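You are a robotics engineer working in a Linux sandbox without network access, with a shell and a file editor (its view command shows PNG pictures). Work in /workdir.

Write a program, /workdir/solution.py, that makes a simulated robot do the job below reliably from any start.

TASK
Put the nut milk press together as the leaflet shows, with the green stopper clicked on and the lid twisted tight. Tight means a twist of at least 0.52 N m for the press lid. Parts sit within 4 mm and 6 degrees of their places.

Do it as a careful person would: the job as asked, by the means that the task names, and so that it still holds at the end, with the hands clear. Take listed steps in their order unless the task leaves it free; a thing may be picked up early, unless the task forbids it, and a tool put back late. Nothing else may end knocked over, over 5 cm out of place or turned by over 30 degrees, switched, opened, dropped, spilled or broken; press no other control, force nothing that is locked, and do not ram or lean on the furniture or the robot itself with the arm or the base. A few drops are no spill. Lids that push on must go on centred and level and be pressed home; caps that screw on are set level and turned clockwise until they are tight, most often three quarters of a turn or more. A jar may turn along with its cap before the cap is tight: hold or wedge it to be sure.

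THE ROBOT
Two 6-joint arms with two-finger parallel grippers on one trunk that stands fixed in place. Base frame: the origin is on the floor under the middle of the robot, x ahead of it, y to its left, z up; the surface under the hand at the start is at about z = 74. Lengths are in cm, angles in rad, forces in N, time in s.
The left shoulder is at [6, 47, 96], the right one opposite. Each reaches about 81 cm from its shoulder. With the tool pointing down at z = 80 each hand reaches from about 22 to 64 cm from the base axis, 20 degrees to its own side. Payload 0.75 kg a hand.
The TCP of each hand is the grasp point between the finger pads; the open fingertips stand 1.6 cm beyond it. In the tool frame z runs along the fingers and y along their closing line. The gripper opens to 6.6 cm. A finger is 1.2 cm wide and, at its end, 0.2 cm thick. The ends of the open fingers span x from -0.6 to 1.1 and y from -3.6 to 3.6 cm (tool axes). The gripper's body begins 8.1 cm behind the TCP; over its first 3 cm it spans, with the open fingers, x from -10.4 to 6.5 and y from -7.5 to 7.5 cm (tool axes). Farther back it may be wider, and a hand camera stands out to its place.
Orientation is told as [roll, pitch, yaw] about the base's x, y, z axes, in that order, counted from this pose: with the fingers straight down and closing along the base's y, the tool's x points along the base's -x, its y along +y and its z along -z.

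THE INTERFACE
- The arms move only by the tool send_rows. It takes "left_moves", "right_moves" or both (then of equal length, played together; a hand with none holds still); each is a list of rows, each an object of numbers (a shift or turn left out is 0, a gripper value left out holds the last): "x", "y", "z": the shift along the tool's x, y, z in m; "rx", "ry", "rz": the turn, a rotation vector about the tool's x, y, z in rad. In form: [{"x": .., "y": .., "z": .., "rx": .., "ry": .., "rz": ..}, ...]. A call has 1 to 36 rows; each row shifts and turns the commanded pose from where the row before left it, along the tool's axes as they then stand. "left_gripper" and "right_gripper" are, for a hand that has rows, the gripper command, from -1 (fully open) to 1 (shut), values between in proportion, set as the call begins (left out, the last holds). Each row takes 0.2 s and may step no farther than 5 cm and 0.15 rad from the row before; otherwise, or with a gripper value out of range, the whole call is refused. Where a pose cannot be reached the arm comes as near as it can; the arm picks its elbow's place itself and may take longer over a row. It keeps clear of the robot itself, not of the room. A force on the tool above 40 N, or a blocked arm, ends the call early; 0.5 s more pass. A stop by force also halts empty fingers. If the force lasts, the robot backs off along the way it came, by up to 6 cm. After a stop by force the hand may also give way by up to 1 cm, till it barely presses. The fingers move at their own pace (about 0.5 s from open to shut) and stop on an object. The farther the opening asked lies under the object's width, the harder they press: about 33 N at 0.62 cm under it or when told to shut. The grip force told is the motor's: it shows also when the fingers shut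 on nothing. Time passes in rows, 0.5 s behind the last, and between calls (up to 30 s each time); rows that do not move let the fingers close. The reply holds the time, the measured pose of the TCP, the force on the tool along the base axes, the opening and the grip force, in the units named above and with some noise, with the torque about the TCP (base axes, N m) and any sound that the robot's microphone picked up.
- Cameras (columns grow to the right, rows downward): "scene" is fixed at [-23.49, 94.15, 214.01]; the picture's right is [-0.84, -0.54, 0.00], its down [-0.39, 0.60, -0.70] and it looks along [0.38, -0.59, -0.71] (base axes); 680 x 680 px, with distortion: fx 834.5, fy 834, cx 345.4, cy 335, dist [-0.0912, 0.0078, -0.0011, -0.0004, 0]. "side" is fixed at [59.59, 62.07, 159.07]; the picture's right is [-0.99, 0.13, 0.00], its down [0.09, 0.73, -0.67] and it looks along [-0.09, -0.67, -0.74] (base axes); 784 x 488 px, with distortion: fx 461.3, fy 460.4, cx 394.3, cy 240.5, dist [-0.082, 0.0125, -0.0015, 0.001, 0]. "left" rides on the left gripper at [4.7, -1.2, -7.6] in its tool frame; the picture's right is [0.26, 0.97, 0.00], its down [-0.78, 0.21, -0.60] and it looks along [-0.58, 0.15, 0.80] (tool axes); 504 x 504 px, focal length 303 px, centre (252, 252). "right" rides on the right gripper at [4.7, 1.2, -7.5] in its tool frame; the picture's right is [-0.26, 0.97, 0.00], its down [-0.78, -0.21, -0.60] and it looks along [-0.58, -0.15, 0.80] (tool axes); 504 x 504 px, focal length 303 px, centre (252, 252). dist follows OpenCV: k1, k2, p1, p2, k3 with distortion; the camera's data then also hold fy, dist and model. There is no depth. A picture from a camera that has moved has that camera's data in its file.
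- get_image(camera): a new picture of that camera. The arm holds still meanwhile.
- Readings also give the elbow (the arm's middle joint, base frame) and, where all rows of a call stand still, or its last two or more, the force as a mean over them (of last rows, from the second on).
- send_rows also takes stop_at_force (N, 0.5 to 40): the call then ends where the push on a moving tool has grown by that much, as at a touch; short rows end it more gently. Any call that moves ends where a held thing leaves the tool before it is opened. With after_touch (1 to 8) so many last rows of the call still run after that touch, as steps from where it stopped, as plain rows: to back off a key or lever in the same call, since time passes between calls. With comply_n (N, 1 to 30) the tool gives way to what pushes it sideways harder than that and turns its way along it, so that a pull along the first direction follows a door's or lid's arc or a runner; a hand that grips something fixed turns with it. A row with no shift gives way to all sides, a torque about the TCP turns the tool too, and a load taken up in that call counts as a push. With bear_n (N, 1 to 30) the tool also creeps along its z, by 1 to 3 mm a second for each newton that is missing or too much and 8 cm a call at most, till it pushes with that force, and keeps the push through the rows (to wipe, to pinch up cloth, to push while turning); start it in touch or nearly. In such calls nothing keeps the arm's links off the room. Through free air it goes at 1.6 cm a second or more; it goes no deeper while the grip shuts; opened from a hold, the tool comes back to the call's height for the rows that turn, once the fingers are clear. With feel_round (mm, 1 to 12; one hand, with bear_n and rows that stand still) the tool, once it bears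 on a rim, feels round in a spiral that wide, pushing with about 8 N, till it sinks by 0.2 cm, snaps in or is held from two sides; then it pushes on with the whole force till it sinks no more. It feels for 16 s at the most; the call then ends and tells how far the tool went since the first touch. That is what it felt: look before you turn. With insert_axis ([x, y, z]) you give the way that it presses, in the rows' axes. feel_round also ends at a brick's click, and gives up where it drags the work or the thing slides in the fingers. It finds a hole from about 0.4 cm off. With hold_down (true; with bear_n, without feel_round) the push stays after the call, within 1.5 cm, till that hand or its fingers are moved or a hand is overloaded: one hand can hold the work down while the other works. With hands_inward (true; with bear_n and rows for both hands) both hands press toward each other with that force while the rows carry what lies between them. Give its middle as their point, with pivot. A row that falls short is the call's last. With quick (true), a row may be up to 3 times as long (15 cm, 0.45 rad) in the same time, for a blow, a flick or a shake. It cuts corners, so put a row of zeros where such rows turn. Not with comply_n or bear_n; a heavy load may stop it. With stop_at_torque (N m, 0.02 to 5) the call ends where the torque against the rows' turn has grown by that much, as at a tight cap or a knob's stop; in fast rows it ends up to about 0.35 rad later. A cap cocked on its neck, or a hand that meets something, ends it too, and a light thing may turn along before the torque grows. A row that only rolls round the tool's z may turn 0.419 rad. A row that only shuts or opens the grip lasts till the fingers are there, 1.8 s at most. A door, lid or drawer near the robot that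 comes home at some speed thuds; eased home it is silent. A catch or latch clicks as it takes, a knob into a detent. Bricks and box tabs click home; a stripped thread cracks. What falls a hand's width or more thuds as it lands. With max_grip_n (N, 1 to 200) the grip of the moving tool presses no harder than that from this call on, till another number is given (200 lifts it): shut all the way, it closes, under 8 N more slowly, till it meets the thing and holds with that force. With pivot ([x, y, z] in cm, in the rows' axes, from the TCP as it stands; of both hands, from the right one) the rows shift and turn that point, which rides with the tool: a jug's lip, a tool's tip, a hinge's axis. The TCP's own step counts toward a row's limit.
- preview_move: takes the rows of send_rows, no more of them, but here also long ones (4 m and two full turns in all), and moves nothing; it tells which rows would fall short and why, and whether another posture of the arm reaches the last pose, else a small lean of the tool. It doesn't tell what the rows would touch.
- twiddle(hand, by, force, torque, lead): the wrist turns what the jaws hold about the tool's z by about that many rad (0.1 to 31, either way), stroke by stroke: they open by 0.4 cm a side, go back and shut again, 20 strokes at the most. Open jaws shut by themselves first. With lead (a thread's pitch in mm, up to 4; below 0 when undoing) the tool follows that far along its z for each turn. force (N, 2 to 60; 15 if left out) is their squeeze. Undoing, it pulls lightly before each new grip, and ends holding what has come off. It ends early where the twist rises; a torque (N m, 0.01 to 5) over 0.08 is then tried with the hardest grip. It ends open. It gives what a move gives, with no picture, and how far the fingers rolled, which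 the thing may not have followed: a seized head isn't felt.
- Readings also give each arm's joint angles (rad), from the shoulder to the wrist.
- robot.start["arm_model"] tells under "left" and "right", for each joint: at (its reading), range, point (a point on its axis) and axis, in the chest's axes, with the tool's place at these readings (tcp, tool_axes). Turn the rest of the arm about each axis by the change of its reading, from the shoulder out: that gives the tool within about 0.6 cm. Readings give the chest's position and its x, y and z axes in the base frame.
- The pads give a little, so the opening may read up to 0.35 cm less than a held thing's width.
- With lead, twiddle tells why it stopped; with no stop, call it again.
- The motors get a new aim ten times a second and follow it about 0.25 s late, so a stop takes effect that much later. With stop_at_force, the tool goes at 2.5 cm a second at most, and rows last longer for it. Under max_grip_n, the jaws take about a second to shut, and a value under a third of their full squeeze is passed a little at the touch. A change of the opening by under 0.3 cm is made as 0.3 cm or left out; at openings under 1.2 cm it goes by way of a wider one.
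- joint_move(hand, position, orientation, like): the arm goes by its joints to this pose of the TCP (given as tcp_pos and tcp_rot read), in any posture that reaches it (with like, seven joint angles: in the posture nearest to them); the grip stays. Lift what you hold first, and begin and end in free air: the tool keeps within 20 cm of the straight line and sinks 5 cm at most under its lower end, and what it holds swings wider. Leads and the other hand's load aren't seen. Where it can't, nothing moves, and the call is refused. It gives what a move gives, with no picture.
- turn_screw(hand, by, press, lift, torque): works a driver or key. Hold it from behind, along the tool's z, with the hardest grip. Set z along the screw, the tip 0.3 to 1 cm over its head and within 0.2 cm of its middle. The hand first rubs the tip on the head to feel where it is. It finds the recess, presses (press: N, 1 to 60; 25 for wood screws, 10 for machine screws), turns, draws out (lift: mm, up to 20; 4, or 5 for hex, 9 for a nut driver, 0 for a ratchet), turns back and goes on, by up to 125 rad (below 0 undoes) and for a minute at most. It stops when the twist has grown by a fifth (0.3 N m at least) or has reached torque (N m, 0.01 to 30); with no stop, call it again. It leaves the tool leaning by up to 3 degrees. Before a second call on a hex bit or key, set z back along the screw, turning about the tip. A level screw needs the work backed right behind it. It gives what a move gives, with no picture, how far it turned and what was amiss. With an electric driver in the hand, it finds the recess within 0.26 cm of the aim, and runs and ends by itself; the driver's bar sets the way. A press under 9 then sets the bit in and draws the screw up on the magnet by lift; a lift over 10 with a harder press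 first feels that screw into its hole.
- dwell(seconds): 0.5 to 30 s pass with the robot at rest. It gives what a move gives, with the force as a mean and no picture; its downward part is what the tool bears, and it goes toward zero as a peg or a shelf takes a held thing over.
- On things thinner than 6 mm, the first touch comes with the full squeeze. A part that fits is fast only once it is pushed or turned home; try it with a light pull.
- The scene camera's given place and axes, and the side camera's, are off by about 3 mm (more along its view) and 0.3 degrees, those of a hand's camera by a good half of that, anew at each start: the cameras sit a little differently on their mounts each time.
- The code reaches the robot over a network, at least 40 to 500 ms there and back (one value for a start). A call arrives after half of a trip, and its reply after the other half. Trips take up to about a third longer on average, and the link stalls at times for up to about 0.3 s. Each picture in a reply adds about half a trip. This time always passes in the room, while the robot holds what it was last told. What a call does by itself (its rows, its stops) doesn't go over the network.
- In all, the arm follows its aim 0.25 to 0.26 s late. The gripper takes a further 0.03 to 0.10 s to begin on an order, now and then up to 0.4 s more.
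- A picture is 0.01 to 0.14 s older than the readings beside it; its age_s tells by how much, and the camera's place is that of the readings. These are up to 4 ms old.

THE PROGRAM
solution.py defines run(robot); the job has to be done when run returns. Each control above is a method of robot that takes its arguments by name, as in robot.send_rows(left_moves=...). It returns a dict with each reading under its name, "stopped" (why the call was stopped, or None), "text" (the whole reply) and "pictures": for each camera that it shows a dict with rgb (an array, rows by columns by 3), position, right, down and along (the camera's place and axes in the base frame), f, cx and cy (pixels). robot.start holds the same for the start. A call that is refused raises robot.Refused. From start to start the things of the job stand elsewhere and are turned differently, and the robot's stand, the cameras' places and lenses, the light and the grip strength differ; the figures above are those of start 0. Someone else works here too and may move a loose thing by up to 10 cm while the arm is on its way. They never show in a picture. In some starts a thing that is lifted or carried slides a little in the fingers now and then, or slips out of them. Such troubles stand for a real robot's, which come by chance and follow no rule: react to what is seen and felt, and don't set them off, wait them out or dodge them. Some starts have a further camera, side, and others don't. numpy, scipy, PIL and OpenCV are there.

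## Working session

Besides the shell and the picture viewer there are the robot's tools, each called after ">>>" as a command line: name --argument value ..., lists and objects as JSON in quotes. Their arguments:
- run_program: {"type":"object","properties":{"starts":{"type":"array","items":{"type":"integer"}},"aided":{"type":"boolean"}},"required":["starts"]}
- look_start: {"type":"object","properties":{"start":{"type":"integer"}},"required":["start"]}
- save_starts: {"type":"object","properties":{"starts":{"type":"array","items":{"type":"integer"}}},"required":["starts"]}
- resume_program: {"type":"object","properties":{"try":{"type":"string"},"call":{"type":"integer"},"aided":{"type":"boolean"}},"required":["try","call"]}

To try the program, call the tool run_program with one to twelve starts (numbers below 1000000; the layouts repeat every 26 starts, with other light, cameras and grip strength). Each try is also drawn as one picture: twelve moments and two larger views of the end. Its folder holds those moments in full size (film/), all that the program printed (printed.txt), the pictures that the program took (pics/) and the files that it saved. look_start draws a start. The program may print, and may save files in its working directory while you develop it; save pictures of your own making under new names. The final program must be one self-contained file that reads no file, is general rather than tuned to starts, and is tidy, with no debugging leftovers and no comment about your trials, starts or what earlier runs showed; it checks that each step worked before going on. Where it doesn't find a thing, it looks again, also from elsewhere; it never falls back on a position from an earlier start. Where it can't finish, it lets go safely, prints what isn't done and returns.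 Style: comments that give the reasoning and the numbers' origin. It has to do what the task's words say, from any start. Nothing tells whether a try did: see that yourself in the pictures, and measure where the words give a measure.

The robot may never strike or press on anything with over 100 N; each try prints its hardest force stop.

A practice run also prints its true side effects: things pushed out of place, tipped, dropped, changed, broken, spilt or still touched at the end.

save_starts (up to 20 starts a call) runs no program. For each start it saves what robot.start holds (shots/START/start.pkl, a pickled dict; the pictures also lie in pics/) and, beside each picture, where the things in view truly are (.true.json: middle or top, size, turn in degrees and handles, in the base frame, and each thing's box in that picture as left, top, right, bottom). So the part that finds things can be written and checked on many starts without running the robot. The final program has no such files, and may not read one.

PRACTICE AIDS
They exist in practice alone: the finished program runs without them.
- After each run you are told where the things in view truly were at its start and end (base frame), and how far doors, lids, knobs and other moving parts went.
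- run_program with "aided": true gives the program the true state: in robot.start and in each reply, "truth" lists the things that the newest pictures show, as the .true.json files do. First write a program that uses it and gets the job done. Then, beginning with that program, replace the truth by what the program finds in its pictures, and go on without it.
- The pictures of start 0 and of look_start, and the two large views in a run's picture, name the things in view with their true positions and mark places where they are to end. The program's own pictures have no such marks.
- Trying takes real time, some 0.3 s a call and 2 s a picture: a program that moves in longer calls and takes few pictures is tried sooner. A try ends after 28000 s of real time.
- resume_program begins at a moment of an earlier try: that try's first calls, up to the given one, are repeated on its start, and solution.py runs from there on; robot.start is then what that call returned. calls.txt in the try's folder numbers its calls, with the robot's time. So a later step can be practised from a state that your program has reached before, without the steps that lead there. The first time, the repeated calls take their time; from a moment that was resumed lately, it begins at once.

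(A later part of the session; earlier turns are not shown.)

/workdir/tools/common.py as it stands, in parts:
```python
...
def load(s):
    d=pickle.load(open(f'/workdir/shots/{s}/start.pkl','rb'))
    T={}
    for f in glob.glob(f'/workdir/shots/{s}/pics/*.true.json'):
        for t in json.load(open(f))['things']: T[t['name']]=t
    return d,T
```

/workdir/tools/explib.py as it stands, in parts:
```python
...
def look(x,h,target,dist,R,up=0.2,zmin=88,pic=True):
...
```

View /tmp/a.jpg

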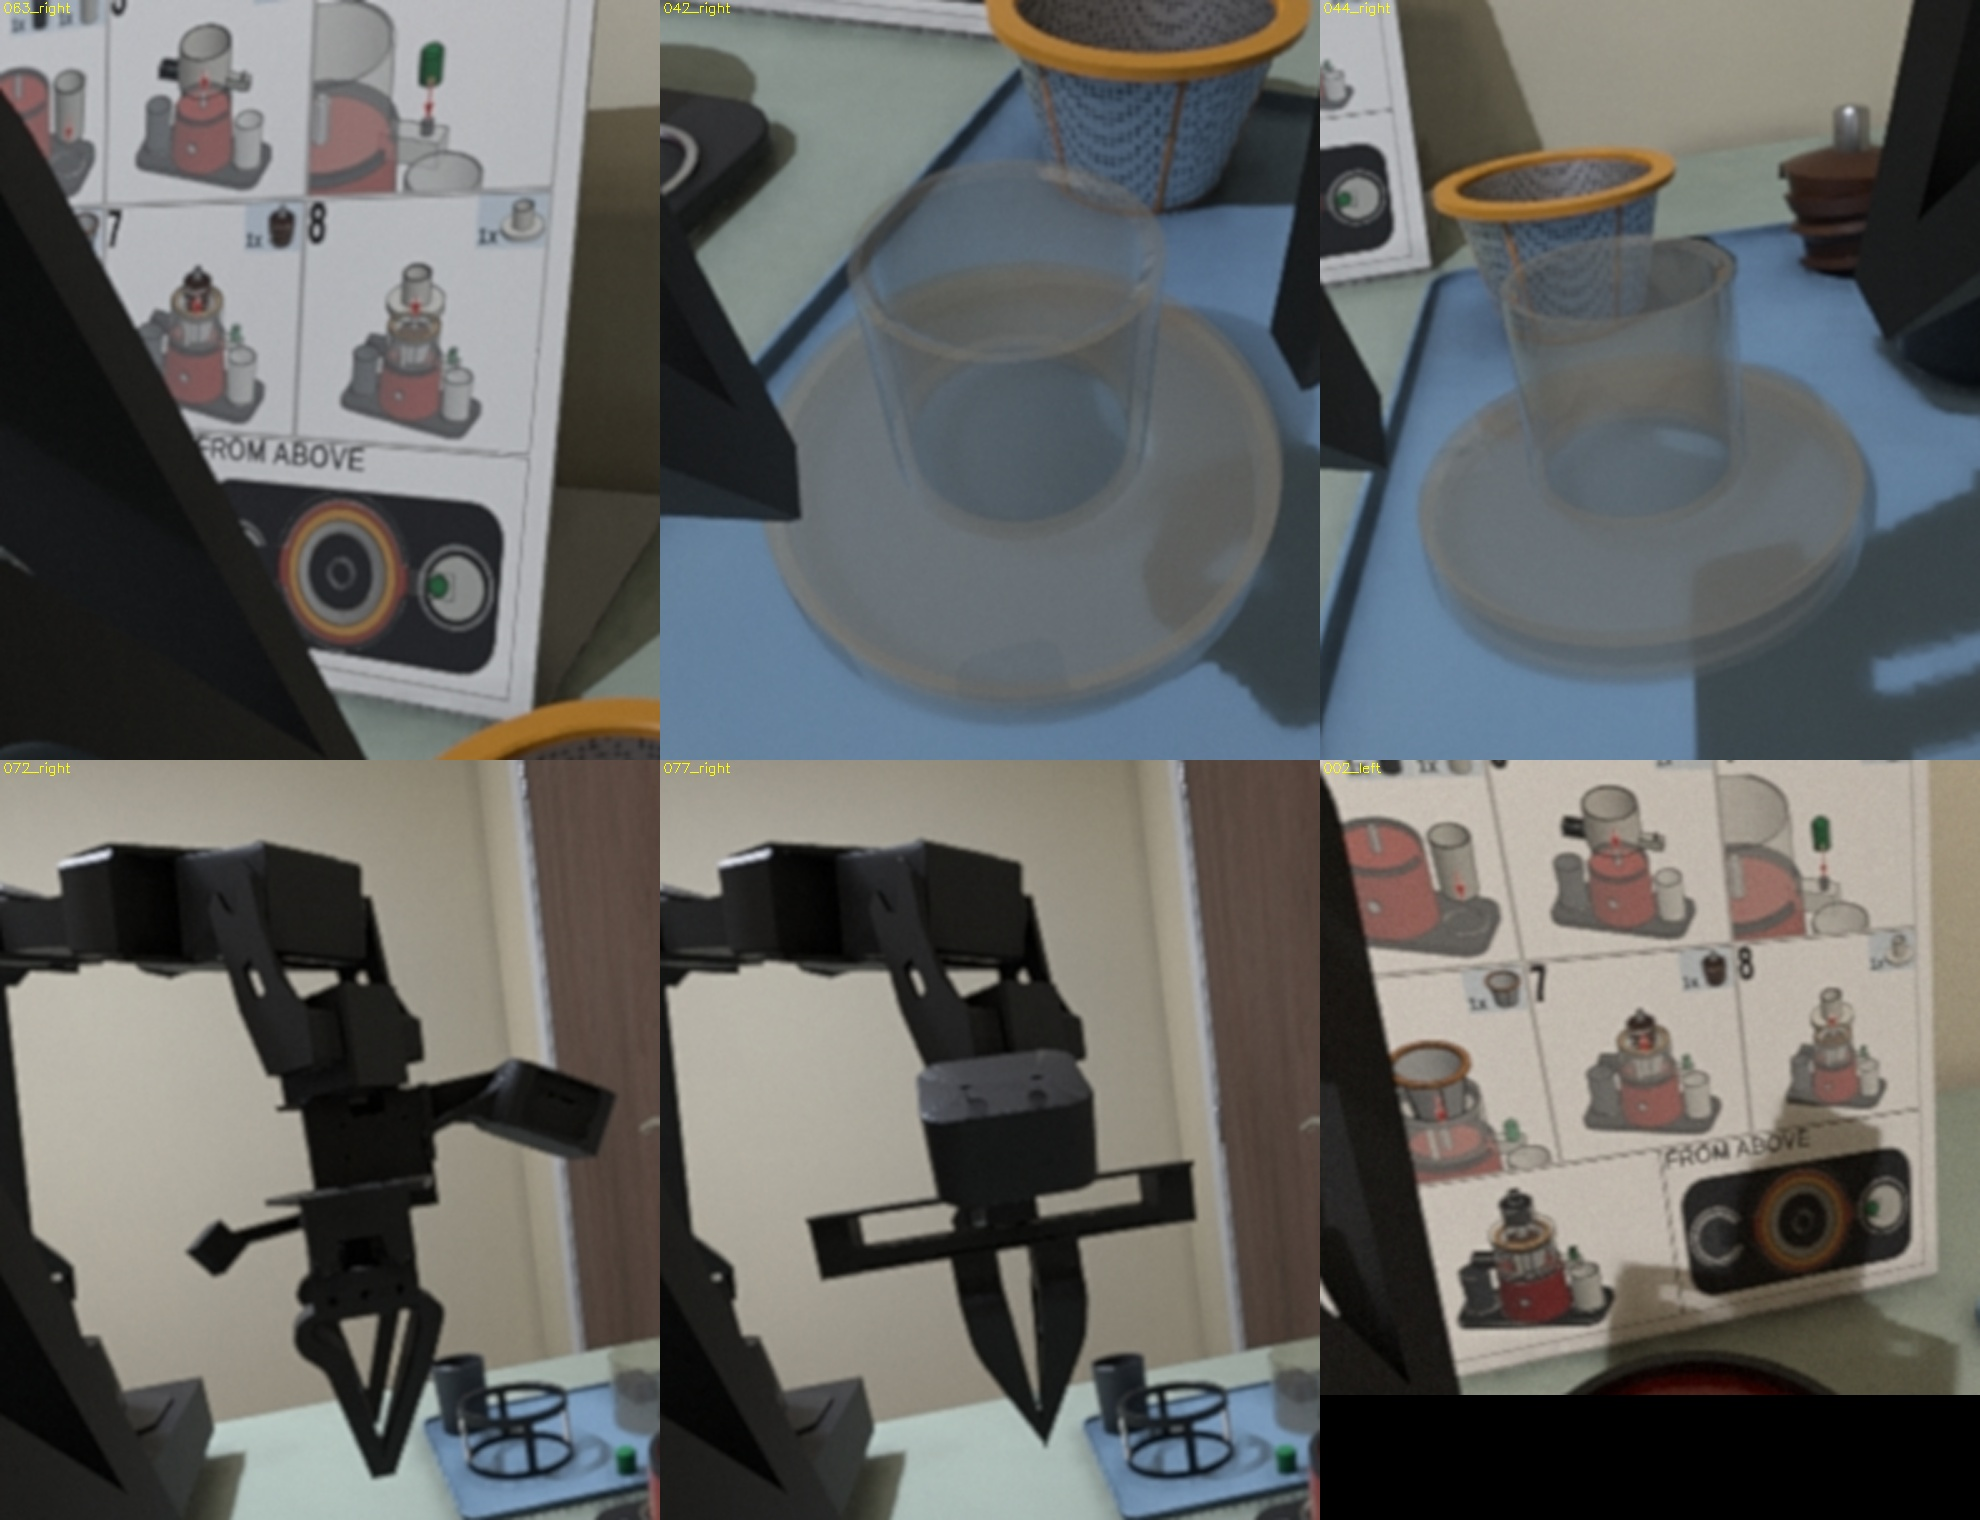

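```bash
cd /workdir; mkdir -p src; cat > src/10_geometry.py <<'E'
# ---------------------------------------------------------------------------
# Poses (4 x 4 matrices, cm) and the arms' kinematics
# ---------------------------------------------------------------------------

UP = np.array([0.0, 0.0, 1.0])
FINGERS_DOWN = np.diag([-1.0, 1.0, -1.0])
HANDS = ("left", "right")


def rot(vector):
    return cv2.Rodrigues(np.asarray(vector, float))[0]


def rotvec(matrix):
    return Rotation.from_matrix(matrix[:3, :3]).as_rotvec()


def rot_y(angle):
    c, s = math.cos(angle), math.sin(angle)
    return np.array([[c, 0, s], [0, 1, 0], [-s, 0, c]])


def rot_z(angle):
    c, s = math.cos(angle), math.sin(angle)
    return np.array([[c, -s, 0], [s, c, 0], [0, 0, 1]])


def pose(position=(0, 0, 0), rotation=None):
    result = np.eye(4)
    result[:3, 3] = position
    if rotation is not None:
        result[:3, :3] = rotation
    return result


def inverse(frame):
    return pose(-frame[:3, :3].T @ frame[:3, 3], frame[:3, :3].T)


def apply(frame, points):
    return np.asarray(points, float) @ frame[:3, :3].T + frame[:3, 3]


def shifted(frame, shift):
    return pose(frame[:3, 3] + shift, frame[:3, :3])


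def nudged(frame, change):
    """The frame shifted by change[:3] and turned about its own origin by change[3:]."""
    return pose(frame[:3, 3] + change[:3], rot(change[3:]) @ frame[:3, :3])


def difference(frame, origin):
    """The change that nudges origin into frame."""
    return np.r_[frame[:3, 3] - origin[:3, 3], rotvec(frame[:3, :3] @ origin[:3, :3].T)]


def yaw_of(frame):
    return math.atan2(frame[1, 0] - frame[0, 1], frame[0, 0] + frame[1, 1])


def tilt_of(frame):
    return math.acos(min(1.0, max(-1.0, frame[2, 2])))


def wrap(angle):
    return (angle + math.pi) % (2 * math.pi) - math.pi


def unit(vectors):
    return vectors / np.maximum(norm(vectors, axis=-1, keepdims=True), 1e-9)
E
cat > src/00_head.py <<'E'
"""Assemble the nut milk press."""

import itertools
import math

import cv2
import numpy as np
from numpy.linalg import norm
from scipy.ndimage import gaussian_filter1d
from scipy.spatial.transform import Rotation

DEG = math.pi / 180
E
cat > src/20_shapes.py <<'E'
# ---------------------------------------------------------------------------
# Shapes: what a ray hits, and where edges are to be expected
# ---------------------------------------------------------------------------


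def along_line(start, end, spacing):
    """Points and tangents on a straight edge, kept off its corners."""
    start, end = np.asarray(start, float), np.asarray(end, float)
    count = int(norm(end - start) / spacing + 0.3)
    share = (np.arange(count)[:, None] + 0.5) / max(count, 1)
    return start + share * (end - start), np.tile(unit(end - start), (count, 1))


class Lathe:
    """A profile of (radius, height) corners swept round an upright axis.

    The profile runs outward along the underside, up the outside and inward over
    the top, so the solid is always on its left. With gap, the shape is cut away
    where |y| is smaller than that.
    """

    def __init__(self, material, profile, centre=(0.0, 0.0), gap=0.0, sharp=True):
        self.material, self.gap, self.sharp = material, gap, sharp
        self.profile = np.array(profile, float)
        self.centre = np.array([*centre, 0.0])
        self.start = self.profile[:-1]
        self.step = np.diff(self.profile, axis=0)
        self.normal = unit(self.step[:, ::-1] * [1, -1])

    def hits(self, origin, rays):
        """Distance, upward part of the normal and cosine of incidence, per ray and face."""
        origin = origin - self.centre
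        (r0, z0), (dr, dz), (nr, nz) = self.start.T, self.step.T, self.normal.T
        x, y, z = rays.T[:, :, None]
        flat, mixed, offset = x * x + y * y, origin[0] * x + origin[1] * y, origin[:2] @ origin[:2]
        g0, g1 = nr * r0 - nz * (origin[2] - z0), -nz * z
        a, b, c = nr * nr * flat - g1 * g1, nr * nr * mixed - g0 * g1, nr * nr * offset - g0 * g0
        with np.errstate(all="ignore"):
            t = np.where(nr == 0, -g0 / g1, (-b - np.sign(nr) * np.sqrt(b * b - a * c)) / a)
            radius = np.sqrt(offset + 2 * mixed * t + flat * t * t)
            share = np.where(nr == 0, (radius - r0) / dr, (origin[2] + t * z - z0) / dz)
            facing = -(nr * (mixed + flat * t) / radius + nz * z)
            good = (t > 0) & (share >= 0) & (share <= 1) & (facing > 0)
            if self.gap:
                good &= abs(origin[1] + t * y) > self.gap
        return np.where(good, t, np.inf), np.broadcast_to(nz, t.shape), np.where(good, facing, 0)

    def edges(self, eye, spacing):
        """The circles at the profile's corners and the outlines of its walls."""
        eye = eye - self.centre
        for radius, height in np.unique(self.profile, axis=0):
            if radius > 0:
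                angle = np.linspace(0, 2 * math.pi, max(8, int(6.28 * radius / spacing)), False)
                c, s = np.cos(angle), np.sin(angle)
                keep = abs(radius * s) >= 1.1 * self.gap
                yield (np.c_[radius * c, radius * s, 0 * c + height][keep] + self.centre,
                       np.c_[-s, c, 0 * c][keep])
        for (r0, z0), (dr, dz), (nr, nz) in zip(self.start, self.step, self.normal):
            cosine = (nr * r0 + nz * (z0 - eye[2])) / (nr * norm(eye[:2]) + 1e-12)
            for side in (-1, 1) if abs(cosine) < 1 else ():
                turn = rot_z(math.atan2(eye[1], eye[0]) + side * math.acos(cosine))
                yield along_line(turn @ [r0, 0, z0] + self.centre,
                                 turn @ [r0 + dr, 0, z0 + dz] + self.centre, spacing)

    def bounds(self):
        radius, top = self.profile.max(axis=0)
        return self.centre + [[-radius, -radius, self.profile[:, 1].min()], [radius, radius, top]]


class Slab(Lathe):
    """A low profile swept round a rectangle: a tray or plate with rounded corners."""

    def __init__(self, material, profile, core):
        super().__init__(material, profile)
        self.core = np.array(core, float)

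    def hits(self, origin, rays):
        # The walls are so low that a ray meets a face where it changes sides
        # between the heights of the face's two ends.
        t = (self.profile[:, 1] - origin[2]) / np.minimum(rays[:, 2:], -1e-6)
        beyond = [np.maximum(abs(origin[k] + t * rays[:, k:k + 1]) - self.core[k], 0) for k in (0, 1)]
        outside = np.hypot(*beyond) >= self.profile[:, 0]
        good = (outside[:, :-1] != outside[:, 1:]) & (t[:, 1:] > 0)
        t = np.where(good, (t[:, :-1] + t[:, 1:]) / 2, np.inf)
        upward = np.broadcast_to(self.normal[:, 1], t.shape)
        return t, upward, np.where(upward > 0.9, -rays[:, 2:], 0.5)

    def edges(self, eye, spacing):
        for radius, height in self.profile[self.profile[:, 0] > 0]:
            for quarter in range(4):
                turn = rot_z(quarter * math.pi / 2)
                a, b = self.core[::-1] if quarter % 2 else self.core
                yield along_line(turn @ [a + radius, -b, height], turn @ [a + radius, b, height], spacing)
                angle = np.linspace(0, math.pi / 2, int(1.57 * radius / spacing) + 2)
                c, s = np.cos(angle), np.sin(angle)
                yield (np.c_[a + radius * c, b + radius * s, 0 * c + height] @ turn.T,
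                       np.c_[-s, c, 0 * c] @ turn.T)

    def bounds(self):
        return super().bounds() + np.outer([-1, 1], [*self.core, 0])


class Box:
    def __init__(self, material, low, high, sharp=True):
        self.material, self.sharp = material, sharp
        self.corners = np.array([low, high], float)

    def hits(self, origin, rays):
        with np.errstate(all="ignore"):
            t = (self.corners - origin)[:, None, :] / rays
        near, far = t.min(axis=0), t.max(axis=0).min(axis=1)
        axis, near = near.argmax(axis=1), near.max(axis=1)
        upward = np.where(axis == 2, -np.sign(rays[:, 2]), 0)
        facing = abs(rays[np.arange(len(rays)), axis])
        return np.where((near < far) & (near > 0), near, np.inf)[:, None], upward[:, None], facing[:, None]

    def edges(self, eye, spacing):
        corners = list(itertools.product(*self.corners.T))
        for start, end in itertools.combinations(corners, 2):
            if np.count_nonzero(np.subtract(start, end)) == 1:
                yield along_line(start, end, spacing)

    def bounds(self):
        return self.corners
E
cat > tools/dims.py <<'E'
# parametrised models for the offline fit
D=dict(
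 pl_a=14.2,pl_b=6.6,pl_r=3.0,pl_h=1.2, body_r0=6.2,body_r1=6.2,body_h=10.0,col_ri=5.7,col_ro=6.25,col_h=10.6,col_gap=1.9,sh_r=0.55,sh_h=13.2,ring_x=9.8,ring_ri=2.6,ring_ro=3.0,ring_h=0.15,
 tr_a=13,tr_b=15,tr_r=2.0,tr_h=1.1,tr_w=0.4,tr_w0=0.4,tr_u=0.0,
 cup_r0=2.3,cup_r1=2.88,cup_w=0.2,cup_h=7.6,
 bw_r0=5.5,bw_r1=5.5,bw_w=0.25,bw_h=7.0,bw_f=0.3,bw_hole=0.75,
 ms_x1=10.2,ms_x0=5.3,ms_y=0.9,ms_z0=0.3,ms_z1=1.6,ps_x1=10.2,ps_x0=5.3,ps_y=1.3,ps_z0=0.3,ps_z1=2.4,nub_x=8.9,nub_r=0.45,nub_h=2.4,
 cg_ro=5.05,cg_ri=4.5,cg_h=6.0,cg_t=0.7,cg_b=0.6,cg_ro0=5.05,cg_ri0=4.5,bar_w=0.5,bar_r0=4.55,bar_r1=5.0,wp_w=0.45,wp_r0=4.6,wp_r1=5.05,
 st_r0=2.8,st_r1=4.1,st_ro=5.05,st_ri=3.95,st_h=6.4,st_t=0.45,
 au_r0=1.9,au_r1=3.2,au_z1=4.6,au_z2=5.2,au_z3=5.9,au_pr=0.7,au_h=7.5,
 pu_r=2.25,pu_z1=4.4,pu_z2=4.9,pu_fr=3.05,pu_kr=1.15,pu_h=6.6,
 sp_r=0.875,sp_h=2.2,
 ld_r=5.95,ld_ri=5.6,ld_z1=1.0,ld_z2=1.4,ld_cr=2.9,ld_ci=2.6,ld_h=6.8)
def models(d,Lathe,Slab,Box):
    g=type('G',(),d)
    def cup(m): return [Lathe(m,[(0,0),(g.cup_r0,0),(g.cup_r1,g.cup_h),(g.cup_r1-g.cup_w,g.cup_h),(g.cup_r0-g.cup_w,0.3),(0,0.3)])]
    def ring(ri,ro,z0,z1): return [(ri,z0),(ro,z0),(ro,z1),(ri,z1),(ri,z0)]
    return {
 'base':[Slab('plate',[(g.pl_r,0),(g.pl_r,g.pl_h),(0,g.pl_h)],(g.pl_a-g.pl_r,g.pl_b-g.pl_r)),
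   Lathe('red',[(g.body_r0,g.pl_h),(g.body_r1,g.body_h),(0,g.body_h)]),
   Lathe('black',ring(g.col_ri,g.col_ro,g.body_h,g.col_h),gap=g.col_gap),
   Lathe('steel',[(g.sh_r,g.body_h),(g.sh_r,g.sh_h),(0,g.sh_h)],sharp=False)]+
   [Lathe('steel',[(g.ring_ro,g.pl_h+g.ring_h),(g.ring_ri,g.pl_h+g.ring_h)],centre=(s*g.ring_x,0)) for s in(-1,1)],
 'tray':[Slab('blue',[(g.tr_r-g.tr_u,0),(g.tr_r,g.tr_h),(g.tr_r-g.tr_w,g.tr_h),(g.tr_r-g.tr_w0,0.4),(0,0.4)],(g.tr_a-g.tr_r,g.tr_b-g.tr_r))],
 'milk cup':cup('white'),'pulp cup':cup('grey'),
 'bowl':[Lathe('clear',[(g.bw_hole,0),(g.bw_r0,0),(g.bw_r1,g.bw_h),(g.bw_r1-g.bw_w,g.bw_h),(g.bw_r0-g.bw_w,g.bw_f),(g.bw_hole,g.bw_f),(g.bw_hole,0)]),
   Box('white',(g.ms_x0,-g.ms_y,g.ms_z0),(g.ms_x1,g.ms_y,g.ms_z1)),Box('black',(-g.ps_x1,-g.ps_y,g.ps_z0),(-g.ps_x0,g.ps_y,g.ps_z1)),
   Lathe('black',[(g.nub_r,g.ms_z1),(g.nub_r,g.nub_h),(0,g.nub_h)],centre=(g.nub_x,0))],
 'cage':[Lathe('black',ring(g.cg_ri0,g.cg_ro0,0,g.cg_b)),Lathe('black',ring(g.cg_ri,g.cg_ro,g.cg_h-g.cg_t,g.cg_h)),
   Box('black',(g.bar_r0,-g.bar_w,g.cg_b),(g.bar_r1,g.bar_w,g.cg_h-g.cg_t)),Box('black',(-g.bar_r1,-g.bar_w,g.cg_b),(-g.bar_r0,g.bar_w,g.cg_h-g.cg_t)),
   Box('white',(-g.wp_w,g.wp_r0,g.cg_b),(g.wp_w,g.wp_r1,g.cg_h-g.cg_t)),Box('white',(-g.wp_w,-g.wp_r1,g.cg_b),(g.wp_w,-g.wp_r0,g.cg_h-g.cg_t))],
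 'strainer':[Lathe('mesh',[(g.st_r0,0),(g.st_r1,g.st_h-g.st_t)]),Lathe('orange',ring(g.st_ri,g.st_ro,g.st_h-g.st_t,g.st_h)),
   Lathe('sieve',[(g.st_ri,g.st_h-g.st_t),(g.st_r0-0.2,0.3),(0,0.3)],sharp=False)],
 'auger':[Lathe('brown',[(0,0),(g.au_r0,0),(g.au_r1,g.au_z1)],sharp=False),Lathe('brown',[(g.au_r1,g.au_z1),(g.au_r1,g.au_z2),(g.au_pr,g.au_z3)]),Lathe('steel',[(g.au_pr,g.au_z3),(g.au_pr,g.au_h),(0,g.au_h)])],
 'pusher':[Lathe('black',[(0,0),(g.pu_r,0),(g.pu_r,g.pu_z1),(g.pu_fr,g.pu_z1),(g.pu_fr,g.pu_z2),(g.pu_kr,g.pu_z2),(g.pu_kr,g.pu_h),(0,g.pu_h)])],
 'stopper':[Lathe('green',[(0,0),(g.sp_r,0),(g.sp_r,g.sp_h),(0,g.sp_h)])],
 'lid':[Lathe('clear',[(g.ld_ri,0),(g.ld_r,0),(g.ld_r,g.ld_z2),(g.ld_cr,g.ld_z2),(g.ld_cr,g.ld_h),(g.ld_ci,g.ld_h),(g.ld_ci,g.ld_z1),(g.ld_ri,g.ld_z1),(g.ld_ri,0)])],
 }
E
python3 - <<'E'
import cv2,numpy as np
def c(f,x,y):  # coordinates in the displayed montage cell (483 px, flipped)
    im=cv2.imread('/workdir/runs/003_start1/pics/'+f+'.png')[::-1,::-1,::-1]; x=int(x*504/483);y=int(y*504/483)
    return im[y-1:y+2,x-1:x+2].mean((0,1)).round()
for n,f,x,y in [('table','012_left',100,440),('tray','012_left',150,180),('trayshadow','012_left',300,400),('tableshadow','012_left',280,460),('wall','016_left',300,60),('table','009_left',420,470),('redtop','009_left',200,290),('redside','009_left',200,385),('plate','009_left',310,420),('collar','009_left',230,358),('green top','035_left',245,275),('green side','035_left',245,300),('whitetop','033_left',232,290),('whiteside','033_left',215,320),('tray','033_left',60,330),('black top','028_left',210,300),('pulp side','019_left',230,300),('table','068_right',60,300),('tray','068_right',230,410),('orange','063_right',210,440),('mesh','042_right',290,185),('sieve','063_right',230,320),('brown','061_right',220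,300),('pin','061_right',247,260),('pusher','054_right',240,310),('cup side','049_right',240,310),('lid','068_right',190,380),('wall','049_right',200,80)]:
    print(n,f,c(f,x,y))
E
```

```text
table 012_left [200. 206. 189.]
tray 012_left [135. 159. 177.]
trayshadow 012_left [70. 77. 74.]
tableshadow 012_left [90. 86. 66.]
wall 016_left [190. 175. 150.]
table 009_left [134. 136. 123.]
redtop 009_left [140.  52.  44.]
redside 009_left [75. 41. 30.]
plate 009_left [161. 155. 150.]
collar 009_left [30. 26. 21.]
green top 035_left [24. 63. 30.]
green side 035_left [ 7. 27. 11.]
whitetop 033_left [195. 189. 178.]
whiteside 033_left [ 92. 111. 126.]
tray 033_left [126. 149. 168.]
black top 028_left [36. 33. 26.]
pulp side 019_left [42. 44. 39.]
table 068_right [37. 40. 38.]
tray 068_right [113. 144. 173.]
orange 063_right [160. 110.  39.]
mesh 042_right [62. 70. 81.]
sieve 063_right [62. 53. 48.]
brown 061_right [67. 53. 50.]
pin 061_right [107. 104.  97.]
pusher 054_right [49. 50. 54.]
cup side 049_right [144. 151. 150.]
lid 068_right [117. 126. 131.]
wall 049_right [91. 86. 70.]
```

```bash
cd /workdir; cat > src/30_vision.py <<'E'
# ---------------------------------------------------------------------------
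# Pictures: predicted edges and where they really lie
# ---------------------------------------------------------------------------

TABLE_Z = 74.0

# Colours of well-lit upward faces, as the hand cameras show them.
COLOURS = {
    "table": (172, 182, 168), "blue": (120, 148, 176), "plate": (58, 55, 54),
    "red": (160, 50, 42), "black": (44, 43, 44), "steel": (165, 162, 155),
    "white": (205, 203, 198), "grey": (64, 66, 68), "green": (35, 115, 62),
    "orange": (190, 130, 48), "mesh": (118, 130, 145), "sieve": (90, 78, 70),
    "brown": (72, 50, 42), "clear": (160, 152, 142),
}
CLEAR_OPACITY = 0.25     # share of the background that one face of clear plastic hides
PROFILE = np.arange(-5.75, 6, 0.5)     # pixels across an edge at which it is predicted
LENS_BLUR = 1.0          # pixels


def tones(rgb):
    """Log brightness and two log colour ratios: steps in them ignore exposure and cast.

    The offset keeps the grain of dark pixels down. Colour counts double, since
    shadows change it less than they change brightness.
    """
    mix = np.array([[0.33, 0.34, 0.33], [1.0, 0.0, -1.0], [-0.6, 1.2, -0.6]], np.float32)
    return np.log(np.asarray(rgb, np.float32) + 25) @ mix.T


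def trace(bodies, eye, rays):
    """The colour seen along each ray, and the distance to the first opaque face."""
    with np.errstate(all="ignore"):
        depth = np.where(rays[:, 2] < 0, (TABLE_Z - 1 - eye[2]) / rays[:, 2], np.inf)
    colour = np.tile(np.array(COLOURS["table"], float), (len(rays), 1))
    veils = []
    for shapes, frame in bodies:
        origin, local = apply(inverse(frame), eye), rays @ frame[:3, :3]
        for shape in shapes:
            low, high = shape.bounds()
            middle = (low + high) / 2 - origin
            reach = middle @ middle - (high - low) @ (high - low) / 4
            near = np.flatnonzero(local @ middle > (math.sqrt(reach) if reach > 0 else -np.inf))
            if not len(near):
                continue
            t, upward, facing = shape.hits(origin, local[near])
            light = 0.58 + np.where(upward > 0, 0.34, 0.1) * upward + 0.1 * facing
            if shape.material == "clear":
                veils.append((near, t, light))
                continue
            first = np.arange(len(near)), t.argmin(axis=1)
            front = t[first] < depth[near]
            depth[near[front]] = t[first][front]
            colour[near[front]] = np.outer(light[first][front], COLOURS[shape.material])
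    for near, t, light in veils:
        front = t < depth[near, None]
        count = front.sum(axis=1)
        through = ((1 - CLEAR_OPACITY) ** count)[:, None]
        own = np.outer((light * front).sum(axis=1) / np.maximum(count, 1), COLOURS["clear"])
        colour[near] = through * colour[near] + (1 - through) * own
    return colour, depth


class View:
    """One picture with its lens. Points are given in the camera's axes."""

    def __init__(self, name, picture):
        self.name = name
        self.rgb = np.asarray(picture["rgb"])
        self.size = np.array(self.rgb.shape[1::-1])
        self.focal = np.array([picture["f"], picture.get("fy", picture["f"])], float)
        self.middle = np.array([picture["cx"], picture["cy"]], float) - 0.5
        self.dist = np.array(picture.get("dist", np.zeros(5)), float)
        u, _, v = np.linalg.svd(np.c_[picture["right"], picture["down"], picture["along"]])
        self.told = pose(picture["position"], u @ v)
        self.tones = tones(cv2.GaussianBlur(self.rgb.astype(np.float32), (0, 0), 0.6))
        self.free = np.full(self.rgb.shape[:2], np.inf, np.float32)     # distance to the robot

    def pixels(self, points):
        ahead = np.maximum(points[..., 2], 0.05)
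        x, y = np.clip(points[..., 0] / ahead, -50, 50), np.clip(points[..., 1] / ahead, -50, 50)
        if self.dist.any():
            k1, k2, p1, p2, k3 = self.dist
            rr = np.minimum(x * x + y * y, 2.0)
            scale = 1 + rr * (k1 + rr * (k2 + rr * k3))
            x, y = (x * scale + 2 * p1 * x * y + p2 * (rr + 2 * x * x),
                    y * scale + p1 * (rr + 2 * y * y) + 2 * p2 * x * y)
        return np.stack([x, y], axis=-1) * self.focal + self.middle

    def rays(self, pixels):
        flat = ((pixels - self.middle) / self.focal).reshape(-1, 1, 2)
        if self.dist.any() and len(flat):
            flat = cv2.undistortPoints(flat, np.eye(3), self.dist)
        return unit(np.c_[flat[:, 0], np.ones(len(flat))])

    def shows(self, points):
        """Which points fall inside the picture and are not behind the robot."""
        pixels = self.pixels(points)
        inside = (points[..., 2] > 1) & np.all((pixels > 4) & (pixels < self.size - 5), axis=-1)
        column, row = np.moveaxis(np.clip(np.rint(pixels), 0, self.size - 1).astype(int), -1, 0)
        return inside & (points[..., 2] < self.free[row, column])

    def sample(self, image, pixels):
        return cv2.remap(image, pixels.astype(np.float32), None, cv2.INTER_LINEAR,
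                         borderMode=cv2.BORDER_REPLICATE)


class Outline:
    """The visible edge points of one body in one view, each with its expected look."""

    def __init__(self, view, camera, body, bodies, spacing_px=5.0):
        shapes, frame = body
        self.view, self.to_camera = view, inverse(camera) @ frame
        eye = apply(inverse(frame), camera[:3, 3])
        spacing = spacing_px * max(norm(eye), 12.0) / view.focal[0]
        found = [edge for shape in shapes if shape.sharp for edge in shape.edges(eye, spacing)]
        points, tangents = (np.vstack(part) for part in zip(*found))
        offsets = apply(frame, points) - camera[:3, 3]
        _, depth = trace(bodies, camera[:3, 3], unit(offsets))
        keep = view.shows(apply(self.to_camera, points)) & (depth > norm(offsets, axis=1) - 0.5)
        points, tangents = points[keep], tangents[keep]
        pixels = view.pixels(apply(self.to_camera, points))
        along = unit(view.pixels(apply(self.to_camera, points + 0.01 * tangents)) - pixels)
        normals = along[:, ::-1] * [1, -1]
        across = pixels[:, None] + PROFILE[:, None] * normals[:, None]
        colour, _ = trace(bodies, camera[:3, 3], view.rays(across) @ camera[:3, :3].T)
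        steps = np.diff(tones(colour).reshape(len(points), len(PROFILE), 3), axis=1)
        # A point speaks for its body only where its own step is the main one nearby.
        own = norm(steps[:, len(PROFILE) // 2 - 1], axis=1)
        keep = (own > 0.02) & (own > 0.6 * norm(steps, axis=2).max(axis=1, initial=0))
        colour = colour.reshape(len(points), len(PROFILE), 3)[keep]
        blurred = tones(gaussian_filter1d(colour, 2 * LENS_BLUR, axis=1, mode="nearest"))
        self.points, self.pixels, self.normals = points[keep], pixels[keep], normals[keep]
        self.looks = np.diff(blurred, axis=1)[:, 3:-3]

    def __len__(self):
        return len(self.points)

    def likeness(self, reach):
        """Shifts across the edges, and how well the picture matches there (-1 to 1)."""
        width = self.looks.shape[1]
        shifts = np.arange(-reach, reach + 0.25, 0.5)
        across = np.arange(len(shifts) + width) * 0.5 - reach - width / 4
        spots = self.pixels[:, None] + across[:, None] * self.normals[:, None]
        along = self.normals[:, None, ::-1] * [1, -1]
        seen = np.diff(sum(self.view.sample(self.view.tones, spots + k * along)
                           for k in (-1.5, 0, 1.5)) / 3, axis=1)
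        windows = np.lib.stride_tricks.sliding_window_view(seen, width, axis=1)
        taper = np.hanning(width + 4)[2:-2]
        product = np.einsum("nsck,nkc,k->ns", windows, self.looks, taper, optimize=True)
        energy = np.einsum("nsck,k->ns", windows ** 2, taper)
        expected = np.einsum("nkc,k->n", self.looks ** 2, taper)[:, None]
        # An edge much fainter than predicted, or lost in the grain, matches poorly.
        return shifts, product / np.sqrt(expected * (energy + 0.04 * expected + 2e-5))

    def matches(self, reach):
        """For each point the best shift within reach, favouring near ones, and its quality."""
        shifts, score = self.likeness(reach + 0.5)
        before, middle, after = score[:, :-2], score[:, 1:-1], score[:, 2:]
        peaks = np.where((middle >= before) & (middle >= after), middle, 0)
        best = np.arange(len(score)), (peaks * (1 - 0.3 * (shifts[1:-1] / reach) ** 2)).argmax(axis=1)
        bend = np.minimum(before[best] - 2 * middle[best] + after[best], -1e-6)
        fraction = np.clip((before[best] - after[best]) / (2 * bend), -1, 1)
        return shifts[1:-1][best[1]] + 0.5 * fraction, peaks[best]
E
cat > tools/off.py <<'E'
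import sys,glob,pickle,json,time
sys.path.insert(0,'/workdir/tools')
for f in ['00_head','10_geometry','20_shapes','30_vision']: exec(open(f'/workdir/src/{f}.py').read())
from dims import *
NM={'milk cup':'milk cup','pulp cup':'pulp cup','press bowl':'bowl','wiper cage':'cage','cone strainer':'strainer','auger':'auger','pusher':'pusher','spout stopper':'stopper','press lid':'lid','milk press motor base':'base','milk press parts tray':'tray L','milk press fittings tray':'tray R'}
def truthframes(things):
    return {NM[t['name']]:pose([*t['centre'][:2],t['foot_top_z'][0]],rot_z(t['yaw']*DEG)) for t in things if t['name'] in NM}
def mk(M,n): return M['tray' if n.startswith('tray') else n]
def fingermask(v):
    P=[[(0,0),(100,0),(165,275),(150,303),(0,225)],[(504,25),(485,45),(340,325),(342,352),(504,345)]]
    for p in P:
        p=np.array(p)
        if v.name=='right': p=np.c_[503-p[:,0],p[:,1]]
        m=np.zeros((504,504),np.uint8); cv2.fillPoly(m,[503-p],1); m=cv2.dilate(m,np.ones((9,9)))
        v.free[m>0]=0
def jac(v,cam,pw,nrm):
    p0=v.pixels(apply(inverse(cam),pw)); J=[]
    for k in range(6):
        e=np.zeros(6);e[k]=1e-4
        J.append(((v.pixels(apply(inverse(nudged(cam,e)),pw))-p0)*nrm).sum(1)/1e-4)
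    return np.array(J).T
def draw(v,outs,sc=2,flip=True):
    im=cv2.resize(v.rgb[...,::-1].copy(),None,fx=sc,fy=sc,interpolation=cv2.INTER_CUBIC)
    for o in outs:
        if not len(o): continue
        s,q=o.matches(2.5)
        for p,a,b in zip(o.pixels,s,q):
            cv2.circle(im,tuple(np.rint(((p+.5)*sc-.5)*16).astype(int)),int(10*sc**.5),(0,255,0) if b>0.6 and abs(a)<1 else (0,255,255) if b>0.6 else (0,0,255),-1,cv2.LINE_AA,4)
    return im[::-1,::-1] if flip and v.name in HANDS else im
def tile(ims,cols,f):
    h=max(i.shape[0] for i in ims);w=max(i.shape[1] for i in ims)
    W=np.zeros((h*((len(ims)+cols-1)//cols),w*cols,3),np.uint8)
    for k,i in enumerate(ims): W[k//cols*h:k//cols*h+i.shape[0],k%cols*w:k%cols*w+i.shape[1]]=i
    cv2.imwrite(f,W)
def outlines(v,cam,M,F,sp=5):
    B={n:(mk(M,n),f) for n,f in F.items()}
    return {n:o for n,b in B.items() for o in [Outline(v,cam,b,list(B.values()),sp)] if len(o)>3}
def localize(v,cam0,M,F,coarse=True,reaches=(14,10,7,5,3,2.5)):
    cam=cam0
    if coarse:
        O=outlines(v,cam,M,F,12)
        pw=np.vstack([apply(F[n],o.points) for n,o in O.items()]); nr=np.vstack([o.normals for o in O.values()]); c=unit(np.vstack([o.looks.sum(1) for o in O.values()]))
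        t=cv2.GaussianBlur(v.tones,(0,0),2.5); gy,gx=np.gradient(t,axis=(0,1)); m=np.sqrt((gx**2+gy**2).sum(2,keepdims=True)+0.01**2); gx/=m; gy/=m
        piv=apply(cam,[0,1,9]); H=[]
        for a in np.arange(-8,8.1,0.8):
            for b in np.arange(-8,8.1,0.8):
                for r in (-5,-2.5,0,2.5,5):
                    R=rot(cam[:3,:3]@np.radians([a,b,r])); H.append(pose(piv-R@piv,R)@cam)
        px=np.array([v.pixels(apply(inverse(h),pw)) for h in H])
        s=((v.sample(gx,px)*nr[:,:1]+v.sample(gy,px)*nr[:,1:])*c).sum(2); s=(np.maximum(s,0)**3).mean(1)
        cam=H[s.argmax()]
    for reach in reaches:
        O=outlines(v,cam,M,F,7)
        pw=np.vstack([apply(F[n],o.points) for n,o in O.items()]); nr=np.vstack([o.normals for o in O.values()])
        s,q=map(np.concatenate,zip(*[o.matches(reach) for o in O.values()]))
        J=jac(v,cam,pw,nr); d=np.zeros(6); W0=np.diag([1/1.5**2]*3+[1/0.1**2]*3)*10; e0=difference(cam,cam0)
        for it in range(8):
            w=np.clip(q-0.5,0,1)*2/(1+((s-J@d)/(reach/3))**2)**2
            d=np.linalg.solve(J.T@(J*w[:,None])+W0,J.T@(w*s)-W0@e0)
        cam=nudged(cam,d)
    return cam,O,np.mean((q>0.6)&(abs(s)<1.5))
E
cat > /tmp/t1.py <<'E'
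import sys; sys.path.insert(0,'/workdir/tools')
from off import *
L=pickle.load(open('/workdir/runs/003_start1/log.pkl','rb'))
F={}
for k,a,r in L: F.update(truthframes(r.get('truth',[])))
M=models(D,Lathe,Slab,Box)
V=[];ims=[]
for k,a,r in L:
    if k!='pic': last=r; continue
    if len(V)>=29: break
    v=View(a,r['pictures'][a]); fingermask(v); t=time.time()
    cam,O,g=localize(v,v.told,M,F)
    e=difference(cam,v.told); print(len(V),a,e[:3].round(2),np.degrees(e[3:]).round(1),round(g,2),round(time.time()-t,1))
    V.append((a,r['pictures'][a],last,cam)); ims.append(draw(v,O.values(),1))
pickle.dump((V,F),open('/tmp/V.pkl','wb'))
tile([ims[i] for i in (0,1,3,4,6,10,13,16,18,22,24,28)],4,'/tmp/a.jpg')
E
python3 /tmp/t1.py
```

```text
0 left [-0.06  0.09  0.33] [-0.6  0.8  0.6] 0.59 0.6
1 left [ 0.03 -0.07  0.22] [-0.4  1.1  0.9] 0.43 0.8
2 left [0.18 0.06 0.1 ] [-0.6  0.3  1.3] 0.58 0.7
3 left [ 0.06 -0.11  0.34] [-0.3  0.8  0.9] 0.53 0.7
4 left [ 0.18 -0.21  0.22] [-0.4  0.6  0.9] 0.6 0.8
5 left [ 0.32 -0.15  0.16] [-0.1  0.7  1.2] 0.58 0.7
6 left [ 0.26 -0.1   0.18] [-0.1  0.6  1.2] 0.58 0.7
7 left [ 0.21 -0.23  0.16] [-0.4  0.5  1.2] 0.68 0.6
8 left [ 0.25 -0.31  0.18] [-0.1  0.5  0.7] 0.62 0.6
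9 left [ 0.1  -0.25  0.06] [-0.4  0.4  0.8] 0.63 0.6
10 left [0.22 0.06 0.14] [-0.7  0.8  0. ] 0.52 0.5
11 left [ 0.14 -0.3   0.1 ] [-0.6  0.3  0.9] 0.59 0.5
12 left [ 0.13 -0.1   0.27] [-0.8  0.6  0.8] 0.43 0.6
13 left [-0.18  0.29  0.05] [-0.8 -0.6  0.5] 0.6 0.6
14 left [0.29 0.02 0.16] [-0.3  0.7  0.9] 0.59 0.8
15 left [0.13 0.06 0.13] [-0.6  0.7  0.7] 0.61 0.7
16 right [ 0.33 -0.16 -0.05] [-1.9  0.8  1.9] 0.52 0.7
17 right [ 0.45 -0.23 -0.1 ] [-2.5  0.8  2.6] 0.47 0.7
18 right [ 0.78 -0.49 -0.12] [-2.9 -0.8  1.7] 0.51 0.7
19 right [ 0.55 -0.55 -0.27] [-2.6  0.   2. ] 0.52 0.7
20 right [ 0.47 -0.23 -0.39] [-2.5  0.7  2.6] 0.55 0.7
21 right [0.24 0.03 0.07] [-2.3  1.2  2.7] 0.49 0.6
22 right [ 0.32  0.27 -0.02] [-1.1  1.1  3.2] 0.56 0.8
23 right [ 0.35  0.57 -0.12] [-0.4  0.2  3.5] 0.54 0.9
24 right [ 0.35  0.64 -0.24] [-1.1  1.1  2.9] 0.56 0.7
25 right [0.03 0.27 0.02] [-2.3  0.3  2. ] 0.46 0.6
26 right [ 0.29  0.11 -0.24] [-2.8  0.8  1.5] 0.45 0.5
27 right [ 0.36 -0.15 -0.36] [-3.   0.4  1.7] 0.43 0.6
28 right [ 0.42 -0.34 -0.28] [-2.2  0.6  2. ] 0.62 0.7
```

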